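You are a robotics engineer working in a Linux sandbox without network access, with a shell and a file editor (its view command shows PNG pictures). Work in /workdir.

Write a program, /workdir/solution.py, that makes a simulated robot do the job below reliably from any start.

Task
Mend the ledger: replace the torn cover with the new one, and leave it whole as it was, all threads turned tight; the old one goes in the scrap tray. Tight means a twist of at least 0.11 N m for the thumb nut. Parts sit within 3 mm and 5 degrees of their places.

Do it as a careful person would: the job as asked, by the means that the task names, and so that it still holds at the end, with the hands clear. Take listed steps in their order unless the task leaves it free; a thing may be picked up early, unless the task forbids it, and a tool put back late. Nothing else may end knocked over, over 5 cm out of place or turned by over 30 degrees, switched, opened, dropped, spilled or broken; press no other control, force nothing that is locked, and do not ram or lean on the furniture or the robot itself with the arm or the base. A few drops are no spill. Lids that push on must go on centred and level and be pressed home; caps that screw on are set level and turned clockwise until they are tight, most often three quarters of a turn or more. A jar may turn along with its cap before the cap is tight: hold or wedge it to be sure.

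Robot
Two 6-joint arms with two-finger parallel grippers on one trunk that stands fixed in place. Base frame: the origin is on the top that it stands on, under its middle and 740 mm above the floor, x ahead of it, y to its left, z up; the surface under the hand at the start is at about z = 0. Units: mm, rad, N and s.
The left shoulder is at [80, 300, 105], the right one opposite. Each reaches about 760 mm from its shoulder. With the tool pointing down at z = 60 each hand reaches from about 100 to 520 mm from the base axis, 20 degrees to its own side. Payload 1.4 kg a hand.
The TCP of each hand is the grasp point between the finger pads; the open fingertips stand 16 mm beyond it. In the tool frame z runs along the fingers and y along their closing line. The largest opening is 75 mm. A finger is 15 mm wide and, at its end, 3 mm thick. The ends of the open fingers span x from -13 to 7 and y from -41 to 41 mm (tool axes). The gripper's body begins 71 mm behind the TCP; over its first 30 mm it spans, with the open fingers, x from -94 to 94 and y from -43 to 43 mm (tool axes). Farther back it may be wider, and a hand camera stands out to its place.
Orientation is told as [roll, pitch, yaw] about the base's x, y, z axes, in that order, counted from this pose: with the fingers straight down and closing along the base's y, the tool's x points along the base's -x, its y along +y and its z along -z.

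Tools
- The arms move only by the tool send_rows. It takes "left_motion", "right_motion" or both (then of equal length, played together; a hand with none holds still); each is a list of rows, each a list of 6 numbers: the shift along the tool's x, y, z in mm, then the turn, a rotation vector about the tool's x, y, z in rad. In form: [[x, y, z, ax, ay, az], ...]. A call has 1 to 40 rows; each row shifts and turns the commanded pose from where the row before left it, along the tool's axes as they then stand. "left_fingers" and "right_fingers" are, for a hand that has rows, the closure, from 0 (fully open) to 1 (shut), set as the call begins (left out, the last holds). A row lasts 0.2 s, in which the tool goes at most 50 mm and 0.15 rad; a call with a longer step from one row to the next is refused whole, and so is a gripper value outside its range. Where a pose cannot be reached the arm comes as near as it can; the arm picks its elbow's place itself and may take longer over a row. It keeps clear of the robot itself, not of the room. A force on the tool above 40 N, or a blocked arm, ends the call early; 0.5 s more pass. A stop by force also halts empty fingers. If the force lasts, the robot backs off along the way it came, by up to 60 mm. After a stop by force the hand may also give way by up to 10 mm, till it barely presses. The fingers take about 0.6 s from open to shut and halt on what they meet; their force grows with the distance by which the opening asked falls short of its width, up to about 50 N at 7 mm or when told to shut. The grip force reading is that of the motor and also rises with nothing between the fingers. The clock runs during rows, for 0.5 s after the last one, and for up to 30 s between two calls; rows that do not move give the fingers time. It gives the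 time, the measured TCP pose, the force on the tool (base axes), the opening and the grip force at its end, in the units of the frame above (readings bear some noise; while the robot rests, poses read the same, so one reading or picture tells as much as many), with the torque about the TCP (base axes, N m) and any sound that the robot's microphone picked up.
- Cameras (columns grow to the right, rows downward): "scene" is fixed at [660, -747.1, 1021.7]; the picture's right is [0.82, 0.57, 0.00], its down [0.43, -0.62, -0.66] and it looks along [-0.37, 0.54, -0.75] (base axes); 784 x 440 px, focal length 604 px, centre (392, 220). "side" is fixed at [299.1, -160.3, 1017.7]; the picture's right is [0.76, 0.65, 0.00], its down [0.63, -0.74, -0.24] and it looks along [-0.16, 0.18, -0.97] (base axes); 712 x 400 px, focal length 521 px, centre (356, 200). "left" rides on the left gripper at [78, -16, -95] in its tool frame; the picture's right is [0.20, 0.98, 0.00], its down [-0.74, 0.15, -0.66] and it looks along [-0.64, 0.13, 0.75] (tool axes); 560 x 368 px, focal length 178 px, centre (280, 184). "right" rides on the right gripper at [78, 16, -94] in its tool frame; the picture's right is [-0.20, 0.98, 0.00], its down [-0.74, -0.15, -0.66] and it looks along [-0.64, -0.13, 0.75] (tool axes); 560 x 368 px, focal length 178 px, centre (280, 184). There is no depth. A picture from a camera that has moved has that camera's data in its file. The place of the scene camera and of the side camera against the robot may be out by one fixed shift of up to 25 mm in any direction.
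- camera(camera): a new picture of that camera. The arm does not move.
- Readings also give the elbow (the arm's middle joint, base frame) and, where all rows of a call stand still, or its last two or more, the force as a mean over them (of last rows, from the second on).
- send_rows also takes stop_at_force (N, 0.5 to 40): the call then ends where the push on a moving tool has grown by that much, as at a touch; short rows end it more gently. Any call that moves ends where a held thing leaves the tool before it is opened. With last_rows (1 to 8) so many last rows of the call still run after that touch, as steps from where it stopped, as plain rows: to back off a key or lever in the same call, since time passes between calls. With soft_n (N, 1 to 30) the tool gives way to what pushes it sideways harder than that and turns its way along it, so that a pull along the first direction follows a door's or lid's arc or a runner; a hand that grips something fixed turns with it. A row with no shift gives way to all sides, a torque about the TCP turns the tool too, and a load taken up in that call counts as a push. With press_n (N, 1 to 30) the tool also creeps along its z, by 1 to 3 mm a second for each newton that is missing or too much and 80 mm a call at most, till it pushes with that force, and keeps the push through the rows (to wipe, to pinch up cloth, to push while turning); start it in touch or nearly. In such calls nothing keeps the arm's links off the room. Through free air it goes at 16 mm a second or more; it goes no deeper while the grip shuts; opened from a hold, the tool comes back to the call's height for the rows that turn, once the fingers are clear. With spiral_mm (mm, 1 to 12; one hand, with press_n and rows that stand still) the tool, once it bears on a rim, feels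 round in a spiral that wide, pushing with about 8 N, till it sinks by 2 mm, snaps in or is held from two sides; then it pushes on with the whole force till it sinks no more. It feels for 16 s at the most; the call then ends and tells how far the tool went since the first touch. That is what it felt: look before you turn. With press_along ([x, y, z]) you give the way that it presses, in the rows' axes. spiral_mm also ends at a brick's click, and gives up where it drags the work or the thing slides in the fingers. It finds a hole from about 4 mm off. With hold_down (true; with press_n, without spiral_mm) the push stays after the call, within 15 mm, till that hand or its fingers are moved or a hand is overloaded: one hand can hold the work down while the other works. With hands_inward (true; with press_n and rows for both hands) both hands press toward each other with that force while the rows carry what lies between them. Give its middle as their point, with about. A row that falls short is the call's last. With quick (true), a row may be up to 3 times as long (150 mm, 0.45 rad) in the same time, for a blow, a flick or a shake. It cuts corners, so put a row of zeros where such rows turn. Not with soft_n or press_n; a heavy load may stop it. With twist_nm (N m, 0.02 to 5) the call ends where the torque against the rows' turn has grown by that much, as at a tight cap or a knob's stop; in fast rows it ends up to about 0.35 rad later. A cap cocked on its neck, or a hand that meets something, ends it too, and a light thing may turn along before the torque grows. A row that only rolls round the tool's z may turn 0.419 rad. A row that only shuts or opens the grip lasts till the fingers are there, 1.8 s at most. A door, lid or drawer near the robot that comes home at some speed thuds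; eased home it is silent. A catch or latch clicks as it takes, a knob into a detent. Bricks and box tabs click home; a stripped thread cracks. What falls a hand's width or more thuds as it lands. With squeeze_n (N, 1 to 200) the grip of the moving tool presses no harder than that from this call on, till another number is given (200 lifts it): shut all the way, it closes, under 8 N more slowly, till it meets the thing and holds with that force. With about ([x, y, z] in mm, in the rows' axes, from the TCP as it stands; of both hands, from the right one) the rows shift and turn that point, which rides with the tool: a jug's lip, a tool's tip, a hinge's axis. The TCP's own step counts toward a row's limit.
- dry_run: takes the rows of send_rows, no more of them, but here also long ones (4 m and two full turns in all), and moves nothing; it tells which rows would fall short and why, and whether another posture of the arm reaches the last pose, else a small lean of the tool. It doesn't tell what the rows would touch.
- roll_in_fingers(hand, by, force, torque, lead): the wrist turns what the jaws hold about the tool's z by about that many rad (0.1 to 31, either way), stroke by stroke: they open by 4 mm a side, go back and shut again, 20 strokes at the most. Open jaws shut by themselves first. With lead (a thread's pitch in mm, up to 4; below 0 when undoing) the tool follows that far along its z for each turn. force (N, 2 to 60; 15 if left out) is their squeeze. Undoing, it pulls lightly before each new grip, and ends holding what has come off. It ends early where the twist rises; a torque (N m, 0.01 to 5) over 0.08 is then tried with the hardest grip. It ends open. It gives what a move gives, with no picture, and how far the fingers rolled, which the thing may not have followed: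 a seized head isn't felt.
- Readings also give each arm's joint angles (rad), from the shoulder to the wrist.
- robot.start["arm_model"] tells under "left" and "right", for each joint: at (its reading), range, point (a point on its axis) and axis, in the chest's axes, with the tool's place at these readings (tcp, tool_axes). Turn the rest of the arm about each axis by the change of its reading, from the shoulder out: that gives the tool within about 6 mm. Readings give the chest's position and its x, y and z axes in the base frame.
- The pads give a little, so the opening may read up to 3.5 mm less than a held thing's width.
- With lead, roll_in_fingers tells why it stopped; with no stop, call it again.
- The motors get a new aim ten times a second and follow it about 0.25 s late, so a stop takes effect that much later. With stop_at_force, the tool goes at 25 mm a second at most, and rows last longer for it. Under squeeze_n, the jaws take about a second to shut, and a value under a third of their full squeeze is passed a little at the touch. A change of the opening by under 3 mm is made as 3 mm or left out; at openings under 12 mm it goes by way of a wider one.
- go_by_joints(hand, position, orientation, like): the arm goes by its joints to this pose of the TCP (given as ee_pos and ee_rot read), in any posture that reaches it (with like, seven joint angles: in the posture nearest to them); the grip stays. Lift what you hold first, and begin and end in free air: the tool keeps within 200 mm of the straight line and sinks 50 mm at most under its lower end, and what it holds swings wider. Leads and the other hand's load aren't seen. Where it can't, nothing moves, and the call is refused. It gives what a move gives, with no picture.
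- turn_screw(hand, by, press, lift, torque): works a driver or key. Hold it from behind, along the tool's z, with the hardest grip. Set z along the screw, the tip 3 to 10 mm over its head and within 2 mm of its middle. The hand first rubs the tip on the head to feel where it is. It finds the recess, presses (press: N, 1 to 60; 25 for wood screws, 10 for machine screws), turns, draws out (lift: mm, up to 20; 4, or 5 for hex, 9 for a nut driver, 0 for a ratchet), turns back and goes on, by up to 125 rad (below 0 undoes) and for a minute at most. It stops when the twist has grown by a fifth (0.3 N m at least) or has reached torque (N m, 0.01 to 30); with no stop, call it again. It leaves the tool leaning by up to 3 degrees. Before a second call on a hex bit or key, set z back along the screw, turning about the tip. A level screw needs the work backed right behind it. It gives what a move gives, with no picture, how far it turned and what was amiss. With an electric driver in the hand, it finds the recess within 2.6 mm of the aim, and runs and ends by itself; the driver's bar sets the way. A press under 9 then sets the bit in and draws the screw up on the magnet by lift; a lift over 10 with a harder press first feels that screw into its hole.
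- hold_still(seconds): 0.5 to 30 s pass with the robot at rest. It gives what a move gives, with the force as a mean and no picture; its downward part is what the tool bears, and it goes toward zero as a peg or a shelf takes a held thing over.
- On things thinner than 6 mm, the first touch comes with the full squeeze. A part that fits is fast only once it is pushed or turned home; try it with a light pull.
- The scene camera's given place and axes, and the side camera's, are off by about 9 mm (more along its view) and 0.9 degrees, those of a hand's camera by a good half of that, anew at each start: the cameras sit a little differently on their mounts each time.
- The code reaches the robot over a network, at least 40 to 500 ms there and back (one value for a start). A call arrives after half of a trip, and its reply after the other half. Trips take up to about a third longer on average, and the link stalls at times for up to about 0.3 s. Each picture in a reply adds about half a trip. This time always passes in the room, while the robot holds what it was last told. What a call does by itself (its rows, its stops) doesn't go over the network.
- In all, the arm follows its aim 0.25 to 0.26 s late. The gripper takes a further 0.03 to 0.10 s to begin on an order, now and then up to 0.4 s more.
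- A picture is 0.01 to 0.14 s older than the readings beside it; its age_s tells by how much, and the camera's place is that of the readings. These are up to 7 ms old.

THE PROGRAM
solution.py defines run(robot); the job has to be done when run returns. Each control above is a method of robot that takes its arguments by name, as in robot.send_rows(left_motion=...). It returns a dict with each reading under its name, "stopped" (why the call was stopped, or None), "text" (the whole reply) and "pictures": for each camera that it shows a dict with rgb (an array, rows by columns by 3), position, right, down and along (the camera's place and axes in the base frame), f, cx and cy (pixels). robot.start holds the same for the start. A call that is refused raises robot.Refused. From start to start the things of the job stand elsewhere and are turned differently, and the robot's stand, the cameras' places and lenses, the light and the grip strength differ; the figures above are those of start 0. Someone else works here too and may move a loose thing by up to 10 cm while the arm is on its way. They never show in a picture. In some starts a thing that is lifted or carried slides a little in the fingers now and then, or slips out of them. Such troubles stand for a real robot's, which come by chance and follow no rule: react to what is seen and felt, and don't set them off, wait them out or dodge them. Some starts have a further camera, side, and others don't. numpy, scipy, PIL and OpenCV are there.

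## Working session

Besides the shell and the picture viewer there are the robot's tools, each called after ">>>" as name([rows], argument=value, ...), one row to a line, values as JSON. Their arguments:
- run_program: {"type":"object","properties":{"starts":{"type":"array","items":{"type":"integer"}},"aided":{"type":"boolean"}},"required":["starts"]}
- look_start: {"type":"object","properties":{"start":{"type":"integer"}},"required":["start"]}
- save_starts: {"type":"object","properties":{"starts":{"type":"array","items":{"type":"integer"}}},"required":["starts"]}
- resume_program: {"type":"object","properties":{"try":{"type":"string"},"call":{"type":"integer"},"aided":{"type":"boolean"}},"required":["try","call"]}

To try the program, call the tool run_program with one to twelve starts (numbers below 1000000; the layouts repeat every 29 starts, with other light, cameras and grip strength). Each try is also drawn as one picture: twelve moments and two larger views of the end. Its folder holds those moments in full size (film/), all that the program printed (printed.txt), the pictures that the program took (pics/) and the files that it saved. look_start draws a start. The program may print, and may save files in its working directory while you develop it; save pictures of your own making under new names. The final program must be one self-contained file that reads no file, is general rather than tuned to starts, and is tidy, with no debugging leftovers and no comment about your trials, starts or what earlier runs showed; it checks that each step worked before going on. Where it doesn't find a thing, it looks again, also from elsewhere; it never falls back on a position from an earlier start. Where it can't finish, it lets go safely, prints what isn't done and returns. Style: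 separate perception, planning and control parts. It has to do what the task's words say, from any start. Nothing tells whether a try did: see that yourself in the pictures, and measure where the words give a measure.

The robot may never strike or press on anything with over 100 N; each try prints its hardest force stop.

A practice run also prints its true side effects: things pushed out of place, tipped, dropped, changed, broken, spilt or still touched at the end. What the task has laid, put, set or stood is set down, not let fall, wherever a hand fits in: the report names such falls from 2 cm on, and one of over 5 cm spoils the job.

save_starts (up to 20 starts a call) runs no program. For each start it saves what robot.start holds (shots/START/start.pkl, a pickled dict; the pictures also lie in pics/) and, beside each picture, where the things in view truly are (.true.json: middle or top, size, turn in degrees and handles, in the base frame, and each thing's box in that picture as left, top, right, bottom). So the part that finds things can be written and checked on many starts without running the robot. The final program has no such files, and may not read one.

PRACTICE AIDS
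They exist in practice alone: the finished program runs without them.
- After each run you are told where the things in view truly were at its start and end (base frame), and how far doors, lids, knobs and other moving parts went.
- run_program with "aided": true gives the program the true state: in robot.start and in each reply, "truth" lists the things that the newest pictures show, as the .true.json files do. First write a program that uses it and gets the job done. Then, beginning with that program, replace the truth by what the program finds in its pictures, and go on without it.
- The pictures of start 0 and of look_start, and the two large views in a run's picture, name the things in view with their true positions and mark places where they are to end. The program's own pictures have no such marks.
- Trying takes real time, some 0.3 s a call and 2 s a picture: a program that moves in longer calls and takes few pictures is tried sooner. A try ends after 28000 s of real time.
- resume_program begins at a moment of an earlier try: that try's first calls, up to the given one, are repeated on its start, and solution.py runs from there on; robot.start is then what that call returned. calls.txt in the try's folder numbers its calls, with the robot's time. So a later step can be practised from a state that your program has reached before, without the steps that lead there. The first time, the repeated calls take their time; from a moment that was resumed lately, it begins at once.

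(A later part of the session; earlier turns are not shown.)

```bash
cd /workdir && cat src/c_things.py src/g_world.py src/f_calibration.py
```

```text
# =====================================================================================
# What the things look like. Each has its origin under its middle. A cover and the ledger
# have x toward the spine.
# =====================================================================================

BOOK_HALF = np.array([82.5, 112.5])     # the ledger's and the covers'
BOARD_HEIGHT = 3.0
BAR_EDGE, BAR_HEIGHT = 56.0, 12.0       # the stiff bar along a cover's spine
BAR_MIDDLE = (BAR_EDGE + BOOK_HALF[0]) / 2
POSTS = np.array([[69.3, 70.0, 0.0], [69.3, -70.0, 0.0]])
PAGES_HEIGHT, POST_HEIGHT = 27.0, 46.0
NUT_RADIUS, NUT_HEIGHT = 12.0, 13.0
THREAD_PITCH = 1.0
TRAY_HALF, TRAY_HEIGHT, TRAY_FLOOR = np.array([102.5, 132.5]), 28.0, 4.0
FINGER_REACH = 16.0                     # from the TCP to the fingertips
FULL_OPENING = 75.0

GREEN, BLUE, SLATE = np.array([[85, 110, 80], [60, 85, 140], [70, 75, 105]], float)
BROWN, UMBER, BRASS = np.array([[125, 85, 58], [105, 72, 60], [215, 170, 80]], float)
PAPER, GREY, RED = np.array([[215, 205, 180], [150, 148, 145], [190, 110, 100]], float)

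# Each tint's chroma, and how far a pixel may differ: in hue, or, for the greys, in chroma.
TINTS = {"green": ((-0.13, -0.22), 0.5), "blue": ((-0.25, 0.43), 0.35), "brown": ((0.34, -0.36), 0.3),
         "brass": ((0.24, -0.68), 0.22), "grey": ((0.04, -0.05), 0.09), "white": ((0.03, -0.07), 0.12)}


@dataclass(eq=False)
class Thing:
    """A thing of the job: how it is told in a picture, its solid parts, and where it is."""
    name: str
    outline: "Outline"
    tint: str                   # the colour of its face
    half: np.ndarray            # half the size of its face
    face: float                 # the height of its face
    solids: list                # boxes, each as its lowest and highest corner
    least_edges: int            # a sighting has to match so many
    level: float = 0.0          # the height of what it lies on
    pose: np.ndarray = None     # None while it is not found, is covered or is in a hand
    landmark: int = None
    on_ledger: bool = False     # a cover that sits on the posts
    astray: bool = False        # it has fallen, and may lie at any height and slant

    def corners(self):
        return np.vstack([box_corners(*solid) for solid in self.solids])

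    def underside(self):
        counts = np.ceil(self.half / 8).astype(int) + 1
        return np.array([(x, y, 0) for x in np.linspace(-1, 1, counts[0]) * self.half[0]
                         for y in np.linspace(-1, 1, counts[1]) * self.half[1]])


def make_cover(torn):
    name, tint = ("torn cover", "brown") if torn else ("new cover", "blue")
    cover = Thing(name, None, tint, BOOK_HALF, BOARD_HEIGHT, [], 40)
    dress_cover(cover, on_ledger=torn, nuts=(0, 1) if torn else ())
    return cover


def dress_cover(cover, on_ledger, nuts=()):
    """Gives the cover the looks that it has by itself, or on the ledger with these nuts on."""
    x, y = BOOK_HALF
    cover.on_ledger = on_ledger
    cover.outline = cover_outline(cover.tint == "brown", nuts, () if on_ledger else (0, 1))
    cover.solids = [((-x, -y, 0), (x, y, BOARD_HEIGHT)), ((BAR_EDGE, -y, 0), (x, y, BAR_HEIGHT))]
    if on_ledger:
        cover.level = PAGES_HEIGHT
        for index, post in enumerate(POSTS):
            r, top = (NUT_RADIUS, BAR_HEIGHT + NUT_HEIGHT) if index in nuts else (4, POST_HEIGHT - PAGES_HEIGHT)
            cover.solids.append((post - (r, r, 0), post + (r, r, top)))


def make_ledger():
    x, y = BOOK_HALF
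    posts = [(post - (4, 4, 0), post + (4, 4, POST_HEIGHT)) for post in POSTS]
    return Thing("ledger", ledger_outline(), "white", BOOK_HALF - 3, PAGES_HEIGHT,
                 [((-x, -y, 0), (x, y, PAGES_HEIGHT))] + posts, 20)


def make_nut():
    r = NUT_RADIUS
    return Thing("thumb nut", nut_outline(), "brass", np.array([r - 2, r - 2]), NUT_HEIGHT,
                 [((-r, -r, 0), (r, r, NUT_HEIGHT))], 10)


def make_tray():
    (x, y), wall, z = TRAY_HALF, 4.0, TRAY_HEIGHT
    solids = [((-x, -y, 0), (x, y, TRAY_FLOOR)), ((-x, -y, 0), (wall - x, y, z)),
              ((x - wall, -y, 0), (x, y, z)), ((-x, -y, 0), (x, wall - y, z)),
              ((-x, y - wall, 0), (x, y, z))]
    return Thing("scrap tray", tray_outline(), "grey", TRAY_HALF, z / 2, solids, 30)


def box_corners(low, high):
    return np.array(list(itertools.product(*zip(low, high))), float)


def cover_outline(torn, nuts=(), holes=()):
    """A cover; nuts and holes tell at which of the two posts it shows the one or the other."""
    face, bar = (BROWN, UMBER) if torn else (BLUE, SLATE)
    (x, y), z, top = BOOK_HALF, BOARD_HEIGHT, BAR_HEIGHT
    outline = Outline()
    fore, back, side, shaded = -74.0, 47.5, 103.2, 0.75 * GREEN
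    border = dict(contrast=BRASS - face, ridge=True)
    outline.line((fore, -18 if torn else 3 - side, z), (fore, side - 3, z), (1, 0, 0), **border)
    outline.line((back, 3 - side, z), (back, side - 3, z), (-1, 0, 0), **border)
    outline.line((fore + 3, side, z), (back - 3, side, z), (0, -1, 0), **border)
    outline.line((-6 if torn else fore + 3, -side, z), (back - 3, -side, z), (0, 1, 0), **border)
    for way, label_end in ((1, -55.25), (-1, 28.75)):
        outline.line((-53, 9.4 * way, z), (27, 9.4 * way, z), (0, -way, 0), PAPER - face)
        outline.line((label_end, -7, z), (label_end, 7, z), (way, 0, 0), PAPER - face, step=4)
        far_side = dict(inward=(0, -way, 0), facing=(0, -way, 0))
        corner = -8.0 if torn and way < 0 else 2 - x
        outline.line((corner, y * way, z), (BAR_EDGE - 2, y * way, z), contrast=face - shaded, **far_side)
        outline.line((BAR_EDGE + 3, y * way, top), (x - 3, y * way, top), contrast=bar - shaded,
                     **far_side)
    outline.line((-x, -16 if torn else 2 - y, z), (-x, y - 2, z), (1, 0, 0), face - shaded, facing=(1, 0, 0))
    if torn:
        outline.line((-x, 2 - y, z), (-x, -24, z), (1, 0, 0), PAPER - GREEN, facing=(1, 0, 0))
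        outline.line((2 - x, -y, z), (-16, -y, z), (0, 1, 0), PAPER - GREEN, facing=(0, 1, 0))
    outline.line((x, 2 - y, top), (x, y - 2, top), (-1, 0, 0), bar - shaded, facing=(-1, 0, 0))
    outline.line((BAR_EDGE, 2 - y, top), (BAR_EDGE, y - 2, top), (1, 0, 0), bar, facing=(-1, 0, 0))
    outline.blocks.append(((BAR_EDGE, -y, 0), (x, y, top)))
    for post in nuts:
        outline.ring(POSTS[post] + (0, 0, top + NUT_HEIGHT - 0.8), NUT_RADIUS, BRASS - bar)
        outline.blocks.append((POSTS[post] + (-11, -11, top), POSTS[post] + (11, 11, top + 12)))
    for post in holes:
        outline.ring(POSTS[post] + (0, 0, top), 3.6, -bar, count=10)
    return outline


def ledger_outline():
    """The ledger without its front cover: the top page and the posts."""
    fore, back, side, z = -79.9, 81.3, 108.8, PAGES_HEIGHT
    outline = Outline()
    for way, x in ((1, fore), (-1, back)):
        outline.line((x, 2 - side, z), (x, side - 2, z), (way, 0, 0), PAPER - GREEN)
        outline.line((fore + 2, side * way, z), (back - 2, side * way, z), (0, -way, 0), PAPER - GREEN)
    for post in POSTS:
        outline.flanks(post + (0, 0, z + 2), 15, 2.65, BRASS * 0.8 - PAPER, count=5)
        outline.ring(post + (0, 0, POST_HEIGHT - 1), 2.65, BRASS * 0.8 - PAPER, far_half=True)
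    return outline


def nut_outline():
    outline = Outline()
    outline.ring((0, 0, NUT_HEIGHT - 0.7), NUT_RADIUS - 0.1, BRASS - GREEN, count=24)
    return outline


def tray_outline():
    """The outer and the inner edge of the tray's rim, and the foot of its walls inside."""
    outline = Outline()
    for inset, z, contrast in ((0.3, 27.5, GREY - GREEN), (3.2, 27.5, -GREY), (6.0, 7.0, GREY)):
        x, y = TRAY_HALF - inset
        for way in (1, -1):
            for start, end, inward in (((x * way, 12 - y, z), (x * way, y - 12, z), (-way, 0, 0)),
                                       ((12 - x, y * way, z), (x - 12, y * way, z), (0, -way, 0))):
                outline.line(start, end, inward, contrast, step=12, facing=inward if inset > 1 else (0, 0, 1))
    return outline


def fingers_outline(side):
    """The open fingers as the hand's own camera sees them, in the tool's axes."""
    z = np.array([11.55, 3.55, -4.45, -12.45, -24.45, -38.45])
    front = np.array([5.9, 6.1, 6.4, 6.9, 8.0, 8.7])
    nearer = ([-12.1, -19.15, -23.45, -27.6, -33.9, -41.5], [41.15, 42.45, 43.7, 44.75, 48.6, 53.85])
    farther = ([-10.7, -17.75, -23.55, -29.15, -37.7, -47.8], [40.95, 42.2, 43.3, 44.2, 47.75, 52.75])
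    dark = dict(contrast=(-1, -1, -1), facing=(1, 0, -1))
    outline = Outline()
    for way, (rear, outer) in zip((-1, 1) if side == "left" else (1, -1), (nearer, farther)):
        inner_edge = np.c_[rear, np.full(6, 38.5 * way), z]
        outer_edge = np.c_[front, np.multiply(outer, way), z]
        for edge, inward in ((inner_edge, (1, way, 0)), (outer_edge, (-1, -way, 0))):
            for start, end in zip(edge, edge[1:]):
                outline.line(start, end, inward, step=np.linalg.norm(end - start) / 3, **dark)
        outline.add((6.85, 39.3 * way, 13.55), (0, 1.5, 0), (0, 0, -1), **dark)
    return outline


def hand_bodies(opening):
    """Convex bodies that cover the fingers and the gripper, in the tool's axes."""
    sections = (((8, 16), (-13, 16), 3.5), ((8, -12), (-31, -12), 7.5), ((11, -40), (-50, -40), 18),
                ((15, -68), (-66, -68), 33))
    bodies = [box_corners((-94, -47, -120), (24, 47, -62))]
    for way, pair in itertools.product((1, -1), zip(sections, sections[1:])):
        bodies.append(np.array([(x, way * (opening / 2 + y), z) for front, rear, thick in pair
                                for (x, z), y in ((front, 0), (front, thick), (rear, 0))]))
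    return bodies


def hand_points(opening):
    """The points of the fingers and of the gripper's body that may meet something below."""
    body = list(itertools.product(np.linspace(-94, 94, 9), (-43, 0, 43), [-68]))
    return np.vstack(hand_bodies(opening)[1:] + [body])


# =====================================================================================
# Perception, fourth part: keeping track of the things
# =====================================================================================

class View(Picture):
    """A hand camera's picture, placed by the joint angles at which it was taken."""

    def __init__(self, data, side, angles, opening, calibration):
        super().__init__(data)
        self.side, self.angles, self.calibration = side, angles, calibration
        self.place()
        for body in hand_bodies(opening):
            self.hide(apply(inverse(calibration.mount(side)), body))

    def place(self):
        self.pose = self.calibration.tool(self.side, self.angles) @ self.calibration.mount(self.side)


class World:
    """What is known of the table and of the things on it."""

    def __init__(self, calibration):
        self.calibration = calibration
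        self.torn, self.new = make_cover(torn=True), make_cover(torn=False)
        self.ledger, self.tray = make_ledger(), make_tray()
        self.nuts = [make_nut() for _ in POSTS]
        self.plan = Plan(5.0)
        self.table = np.zeros(self.plan.shape, bool)

    def placed(self):
        things = [self.torn, self.new, self.ledger, self.tray] + self.nuts
        return [thing for thing in things if thing.pose is not None]

    def note_table(self, view):
        view.place()
        self.table |= self.plan.tinted(view, 0.0, ["green"])[0] > 0

    def terrain(self, *without):
        for thing in self.placed():
            under = self.plan.footprint(apply(thing.pose, thing.corners()))
            self.table |= ndimage.binary_dilation(under, iterations=2)
        return Terrain(self.plan, self.table, [t for t in self.placed() if t not in without])

    def sight(self, view, thing, loaded=False):
        """Finds the thing in the view, where it was or wherever its colour shows, and notes its pose.

        A loaded arm sags more than the calibration knows, so nothing is learnt from its views.
        """
        view.place()
        fits = [] if thing.pose is None else [self.fit(view, thing, thing.pose, 3, loaded)]
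        if not (fits and fits[0].good(thing.least_edges) and fits[0].share > 0.9):
            turns = [0] if thing in self.nuts else [0, np.pi]
            changes = [flat_pose(0, 0, 0, turn) for turn in turns]
            if thing is self.tray:
                changes = [shift(x, y) for x in (-14, 0, 14) for y in (-14, 0, 14)]
            fits += [self.fit(view, thing, place @ change, 15, loaded)
                     for place in rough_places(view, thing, thing.level) for change in changes]
        fits = [fit for fit in fits
                if fit.good(thing.least_edges) and self.is_possible(thing, view.pose @ fit.pose)]
        if not fits:
            return False

        def merit(fit):
            is_turned = thing.pose is not None and (view.pose @ fit.pose)[:3, 0] @ thing.pose[:3, 0] < 0
            return fit.merit * (0.85 if is_turned else 1.0)

        best = max(fits, key=merit)
        if thing.tint in ("brown", "blue") and not (loaded or thing.astray) and best.matched > 60:
            self.learn(view, thing, best)
        pose = view.pose @ best.pose
        thing.pose = pose if thing.astray else flattened(pose, thing.level)
        if thing.on_ledger:
            self.ledger.pose = flattened(pose, 0)
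        return True

    def fit(self, view, thing, guess, leeway, loaded):
        doubt = self.calibration.doubt(view.side, view.angles, guess)
        spread = 1.5 * doubt + (leeway, leeway, 0, 0, 0, leeway / 100)
        if loaded:
            spread += (0, 0, 1.0, 0.003, 0.003, 0)
        if thing.astray:
            slant = 0 if thing in self.nuts else 0.15
            spread += (leeway, leeway, 20, slant, slant, 0)
        stage = 0 if spread[:3].max() > 7 else 1
        return fit_outline(thing.outline, view, inverse(view.pose) @ guess, spread, stage)

    def is_possible(self, thing, pose):
        """A nut is not where the other one is, and nothing lies under the table or in the air."""
        taken = [nut.pose for nut in self.nuts if nut is not thing and nut.pose is not None]
        if thing in self.nuts and any(distance(pose, other) < 18 for other in taken):
            return False
        return not thing.astray or -8 < pose[2, 3] < POST_HEIGHT + 8

    def learn(self, view, cover, fit):
        """Hands a sighting to the calibration; a cover that has moved becomes a new landmark."""
        seen = view.pose @ fit.pose
        if cover.landmark is not None:
            miss = twist_of(inverse(self.calibration.landmarks[cover.landmark]) @ seen)
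            limit = 4 * self.calibration.doubt(view.side, view.angles, seen) + 2
            if (np.abs(miss[:2]) > limit[:2]).any() or abs(miss[5]) > 0.15:
                cover.landmark = None
        if cover.landmark is None:
            cover.landmark = self.calibration.new_landmark(flattened(seen, cover.level))
        self.calibration.add(view.side, view.angles, fit, cover.landmark)
        view.place()

    def sight_held(self, view, thing, hold):
        """The pose in the tool's axes of a thing that is in the hand, or None; it is then masked."""
        mount = self.calibration.mount(view.side)
        if thing in self.nuts:
            spreads = [(3, 0.5, 1.0, 0.01, 0.01, 1e-3)]
        else:
            spreads = [(2, 4, 3, 0.04, 0.04, 0.01), (6, 12, 20, 0.15, 0.25, 0.02)]
        seen = None
        for stage, spread in zip((1, 0), spreads):
            fit = fit_outline(thing.outline, view, inverse(mount) @ hold, spread, stage)
            if fit.share > 0.62 and fit.matched > 0.7 * thing.least_edges:
                seen = hold = mount @ fit.pose
                break
        for solid in thing.solids:
            view.hide(apply(inverse(mount) @ hold, box_corners(*solid)), grow=3)
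        return seen

    def sight_nut_on_post(self, view, cover, post, height):
        """The pose of the nut on this post, whose underside should be at about this height, or None."""
        guess = flattened(cover.pose @ make_pose(POSTS[post]), height)
        fit = fit_outline(nut_outline(), view, inverse(view.pose) @ guess,
                          (0.5, 0.5, 4, 0.004, 0.004, 1e-3), 1)
        return view.pose @ fit.pose if fit.share > 0.7 and fit.matched > 7 else None


# =====================================================================================
# Perception, third part: learning from the pictures where the hands truly are
# =====================================================================================

class Calibration:
    """Fits each arm's joint offsets, sag, camera mount and footing to all sightings so far.

    A sighting is of the hand's own fingers or of a landmark: a thing that lies flat at a known
    height and has not moved since it was first seen.
    """

    SAG = np.radians([0.0, 0.1, 0.25, 0.85, 0.85, 0.0])     # a joint's usual give per N m
    SPREAD = np.r_[[0.035] * 6, np.radians([1e-3, 0.15, 0.15, 0.3, 0.3, 1e-3]),
                   (2.8, 2.8, 6.0), [0.005] * 3, (14.0, 4.0, 2.0), (0.005, 0.012, 1e-4)]
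    COUNT = len(SPREAD)
    PLAY = 0.0012                                           # what no fit explains, a joint

    def __init__(self, start, chains):
        self.chains = chains
        self.values = {side: np.zeros(self.COUNT) for side in chains}
        self.mounts = {}
        for side in chains:
            mount = inverse(read_pose(start, side)) @ Picture(start["pictures"][side]).pose
            mount[:3, 3] = (77.8, -16.15 if side == "left" else 16.15, -94.9)
            self.mounts[side] = mount
        self.landmarks, self.sightings = [], []
        self.covariance = {side: np.diag(self.SPREAD ** 2) for side in chains}

    def bend(self, side, angles):
        """True less read joint angles."""
        values = self.values[side]
        return values[:6] + (self.SAG + values[6:12]) * self.chains[side].weight_torques(angles)

    def footing(self, side):
        """From the arm's own frame to the true one."""
        foot, values = self.chains[side].foot, self.values[side]
        return make_pose(foot + values[18:21], values[21:24]) @ make_pose(-foot)

    def tool(self, side, angles):
        return self.footing(side) @ self.chains[side].forward(angles + self.bend(side, angles))

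    def angles(self, side, tool, guess=None):
        """The joint angles that are read when the tool truly has this pose, or None."""
        angles = self.chains[side].solve(inverse(self.footing(side)) @ tool, guess)
        return None if angles is None else angles - self.bend(side, angles)

    def mount(self, side):
        values = self.values[side]
        return self.mounts[side] @ make_pose(values[12:15], values[15:18])

    def slopes(self, side, angles, pose):
        """How a thing seen at this pose shifts, in its own axes, with each of an arm's values."""
        chain = self.chains[side]
        tool, axes, points = chain.links(angles + self.bend(side, angles))
        to_thing = inverse(pose) @ self.footing(side)
        joints = adjoint(to_thing) @ np.r_[np.cross(points, axes).T, axes.T]
        return np.c_[joints, joints * chain.weight_torques(angles),
                     adjoint(to_thing @ tool @ self.mount(side)),
                     adjoint(to_thing @ make_pose(chain.foot))]

    def doubt(self, side, angles, pose):
        """How far a thing seen at this pose may truly be off, as a twist in its axes."""
        slopes = self.slopes(side, angles, pose)
        variance = np.diag(slopes @ self.covariance[side] @ slopes.T)
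        return np.sqrt(variance + (slopes[:, :6] ** 2).sum(1) * self.PLAY ** 2)

    def new_landmark(self, pose):
        self.landmarks.append(pose.copy())
        return len(self.landmarks) - 1

    def add(self, side, angles, fit, landmark=None):
        noise = 0.3 * np.linalg.inv(fit.weight + np.diag([1e-3] * 3 + [50.0] * 3))
        noise += np.diag([0.15 ** 2] * 3 + [0.001 ** 2] * 3)
        if landmark is not None:
            joints = self.slopes(side, angles, self.landmarks[landmark])[:, :6]
            noise += joints @ joints.T * self.PLAY ** 2
        whiten = np.linalg.inv(np.linalg.cholesky(noise))
        self.sightings.append((side, angles, fit.free_pose, whiten, landmark))
        for _ in range(4 if len(self.sightings) < 16 else 2):
            self.improve()

    def improve(self):
        """One Gauss-Newton step, in which sightings that disagree with the rest count less."""
        columns = {side: slice(self.COUNT * k, self.COUNT * (k + 1))
                   for k, side in enumerate(self.chains)}
        size = 2 * self.COUNT + 3 * len(self.landmarks)
        weight, pull = np.eye(size) * 1e-6, np.zeros(size)
        for side, own in columns.items():
            weight[own, own] = np.diag(self.SPREAD ** -2)
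            pull[own] = -self.values[side] / self.SPREAD ** 2
        misses, slopes = zip(*(self.linearise(sighting, columns, size) for sighting in self.sightings))
        misses, slopes = np.array(misses), np.array(slopes)
        trust = np.ones(len(misses))
        for _ in range(4):
            total = weight + np.einsum("k,kij,kil->jl", trust, slopes, slopes, optimize=True)
            step = np.linalg.solve(total, pull - np.einsum("k,kij,ki->j", trust, slopes, misses))
            trust = 1 / (1 + ((misses + slopes @ step) ** 2).sum(1) / 25)
        covariance = np.linalg.inv(total)
        for side, own in columns.items():
            self.values[side] += step[own]
            self.covariance[side] = covariance[own, own]
        for k, (x, y, yaw) in enumerate(step[2 * self.COUNT:].reshape(-1, 3)):
            self.landmarks[k] = self.landmarks[k] @ flat_pose(x, y, 0, yaw)

    def linearise(self, sighting, columns, size):
        side, angles, seen, whiten, landmark = sighting
        slopes = np.zeros((6, size))
        if landmark is None:
            miss = twist_of(self.mount(side) @ seen)
            slopes[:, columns[side]][:, 12:18] = adjoint(self.mount(side))
        else:
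            pose = self.landmarks[landmark]
            miss = twist_of(inverse(pose) @ self.tool(side, angles) @ self.mount(side) @ seen)
            slopes[:, columns[side]] = self.slopes(side, angles, pose)
            slopes[[0, 1, 5], 2 * self.COUNT + 3 * landmark + np.arange(3)] = -1
        return whiten @ miss, whiten @ slopes
```

```bash
cd /workdir && cat dev/debug.py; wc runs/013_start5/trace.txt; ls runs/013_start5 runs/013_start5/film | head -50
```

```text
# ---- development only ----
import pickle,traceback,sys,time
class Logger:
    def __init__(s,robot): s.r=robot;s.start=robot.start;s.Refused=robot.Refused;s.log=[('start',{},robot.start)];s.truth=robot.start.get('truth');s.t=0
    def __getattr__(s,name):
        def f(**k):
            r=getattr(s.r,name)(**k);s.log.append((name,k,r));s.truth=r.get('truth',s.truth);s.t=r.get('time',s.t);return r
        return f
OUT=[];LOG=[None]
def say(*a): OUT.append(f'{len(LOG[0].log)-1:3d} '+' '.join(str(x) for x in a))
def P(T): return 'None' if T is None else '(%.1f %.1f %.1f y%.1f t%.1f)'%(*T[:3,3],np.degrees(yaw_of(T) if T[2,2]>0 else tool_yaw(T)),np.degrees(tilt_of(T)))
def TW(e): return '[%.1f %.1f %.1f | %.1f %.1f %.1f]'%(*e[:3],*np.degrees(e[3:]))
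def tru(name): return ' '.join('<%g %g %g y%g t%g>'%(*t['centre'][:2],t['foot_top_z'][0],t['yaw'],t['tilt']) for t in (LOG[0].truth or []) if name in t['name'])
def wrapm(cls,name,after,before=None):
    old=getattr(cls,name)
    def new(*a,**k):
        if before: before(*a,**k)
        r=old(*a,**k)
        if after: after(r,*a,**k)
        return r
    setattr(cls,name,new)
FITS=[]
ALL=[]
_fo=fit_outline
def fit_outline(o,p,g,sp,st=0):
    f=_fo(o,p,g,sp,st);FITS.append(f)
    ALL.append(dict(call=getattr(p,'call',-1),edges=dict(vars(o.edges)),blocks=o.blocks,guess=g,spread=sp,stage=st,pose=f.pose,matched=f.matched,share=f.share,hidden=np.packbits(p.hidden),cam=p.pose.copy()));return f
wrapm(Arm,'view',lambda v,a:setattr(v,'call',len(LOG[0].log)-1))
wrapm(World,'sight',lambda r,w,v,t,loaded=False:say('sight',v.side[0],t.name,r,P(t.pose) if r else '',' '.join('%d/%.2f'%(f.matched,f.share) for f in FITS),tru(t.name) if r else ''),lambda *a,**k:FITS.clear())
wrapm(World,'sight_held',lambda r,w,v,t,h:say('held',t.name,None if r is None else TW(twist_of(inverse(h)@r)),tru(t.name)))
wrapm(World,'sight_nut_on_post',lambda r,w,v,c,p,h:say('nut on post',P(r),'exp %.1f'%h,tru('nut')))
def _send(r,a,c,**k):
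    o={x:y for x,y in k.items() if x in('opening','stop_at_force','twist_nm','press_n','spiral_mm') and y is not None}
    e=twist_of(inverse(a.command)@a.read)
    if o or r or VERBOSE: say('  send',a.side[0],o,P(a.pose),'lag',TW(e),'F',a.force,'M',a.moment,'w',a.opening,'STOP '+str(a.reply['stopped'])[11:75] if r else '')
    x=[l for l in a.reply['text'].split('\n') if not l.startswith(('left','right','chest','time','stopped'))]
    if x: say('   text',' / '.join(x)[:300])
VERBOSE=False
wrapm(Arm,'send',_send)
wrapm(Arm,'settle',lambda r,a,p,*x,**k:say('  settled',TW(a.miss(p))))
wrapm(Arm,'reset_command',None,lambda a:say('  reset',TW(twist_of(inverse(a.command)@a.read))))
for n in[n for n in vars(Job) if not n.startswith('_') and n not in('stroke','attempt','steps','mend','post_arm') and callable(getattr(Job,n))]+['find','close_in','carry','set_down','survey']:
    wrapm(Job if n in vars(Job) else Hands,n,None,lambda s,*a,n=n,**k:say('==',n,'t=%.0f'%LOG[0].t,*[getattr(x,'name',getattr(x,'side',x)) for x in a if isinstance(x,(int,str,Thing,Arm))]))
_pcm=plan_cover_move
def plan_cover_move(*a):
    t=time.time();m=_pcm(*a);say('plan',m and (m.side,'%.0f'%np.degrees(tool_yaw(m.grip)),P(m.goal),m.is_last),'%.1fs'%(time.time()-t));return m
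_run=run;_ti=Trouble.__init__
def _tinit(s,*a): _ti(s,*a);say('!! trouble',*a)
Trouble.__init__=_tinit
JOBS=[];wrapm(Hands,'__init__',lambda r,s,*a:JOBS.append(s))
import copy,glob,os
RESUME=None
SNAP={}
def THINGS(w): return [w.torn,w.new,w.ledger,w.tray]+w.nuts
def snapshot(job):
    w=job.world
    return copy.deepcopy(dict(call=len(LOG[0].log)-1+OFFSET[0],cal={k:v for k,v in vars(job.calibration).items() if k!='chains'},table=w.table,
        things=[{k:getattr(t,k) for k in('level','pose','landmark','on_ledger','astray')} for t in THINGS(w)],
        arms={h:{k:v for k,v in vars(a).items() if k not in('robot','calibration','chain','reach','held','reply')} for h,a in job.arms.items()},
        job={k:v for k,v in vars(job).items() if isinstance(v,(bool,int,float,set,tuple)) or k in('heights','progress')}))
def restore(job,S,k):
    w=job.world;vars(job.calibration).update(S['cal']);w.table=S['table'];vars(job).update(S['job'])
    for h,a in job.arms.items(): vars(a).update(S['arms'][h])
    dress_cover(w.torn,k<=3,[p for p in(0,1) if k<=1+p]);dress_cover(w.new,k>4,[p for p in(0,1) if k>6+2*p])
    for t,d in zip(THINGS(w),S['things']): vars(t).update(d)
OFFSET=[0];_steps=Job.steps;_attempt=Job.attempt;K=[0]
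def steps(job):
    st=_steps(job)
    if RESUME:
        K[0]=RESUME[1];S=pickle.load(open(glob.glob(f'/workdir/runs/{RESUME[0]}*/snap.pkl')[0],'rb'))[K[0]];restore(job,S,K[0]);OFFSET[0]=S['call']
        return st[RESUME[1]:RESUME[2]]
    return st
def attempt(job,*a):
    SNAP[K[0]]=snapshot(job);say('STEP',K[0],'at call',SNAP[K[0]]['call']);K[0]+=1;pickle.dump(SNAP,open('snap.pkl','wb'));return _attempt(job,*a)
Job.steps=steps;Job.attempt=attempt
def run(robot):
    np.set_printoptions(suppress=True,precision=2,linewidth=200)
    robot=LOG[0]=Logger(robot);t0=time.time()
    if RESUME: robot.start=pickle.load(open(glob.glob(f'/workdir/runs/{RESUME[0]}*/log.pkl')[0],'rb'))[0][2];robot.log[0]=('start',{},robot.start)
    try: _run(robot)
    except Exception: OUT.append(''.join(l+'\n' for l in traceback.format_exc().split('\n') if 'File' in l and 'in new' not in l or l[:1] not in ' '));print(traceback.format_exc()[-200:])
    finally:
        open('trace.txt','w').write('\n'.join(OUT)+'\n')
        for n,k,r in robot.log:
            for p in r.get('pictures',{}).values(): p['rgb']=np.asarray(p['rgb'],np.uint8)
        pickle.dump(robot.log,open('log.pkl','wb'));pickle.dump(ALL,open('fits.pkl','wb'))
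        if JOBS:
            w=JOBS[0].world;np.save('table.npy',w.table);print('calls',len(robot.log),'sim %.0f'%robot.t,'real %.0f'%(time.time()-t0),'troubles',sum('!!' in l for l in OUT))
  237  5013 24899 runs/013_start5/trace.txt
runs/013_start5:
calls.txt
film
film.png
fits.pkl
log.pkl
pics
printed.txt
snap.pkl
solution.py
table.npy
trace.txt

runs/013_start5/film:
00_0s.png
01_25s.png
02_69s.png
03_105s.png
04_161s.png
05_226s.png
06_332s.png
07_430s.png
08_611s.png
09_763s.png
10_1008s.png
11_1071s.png
```

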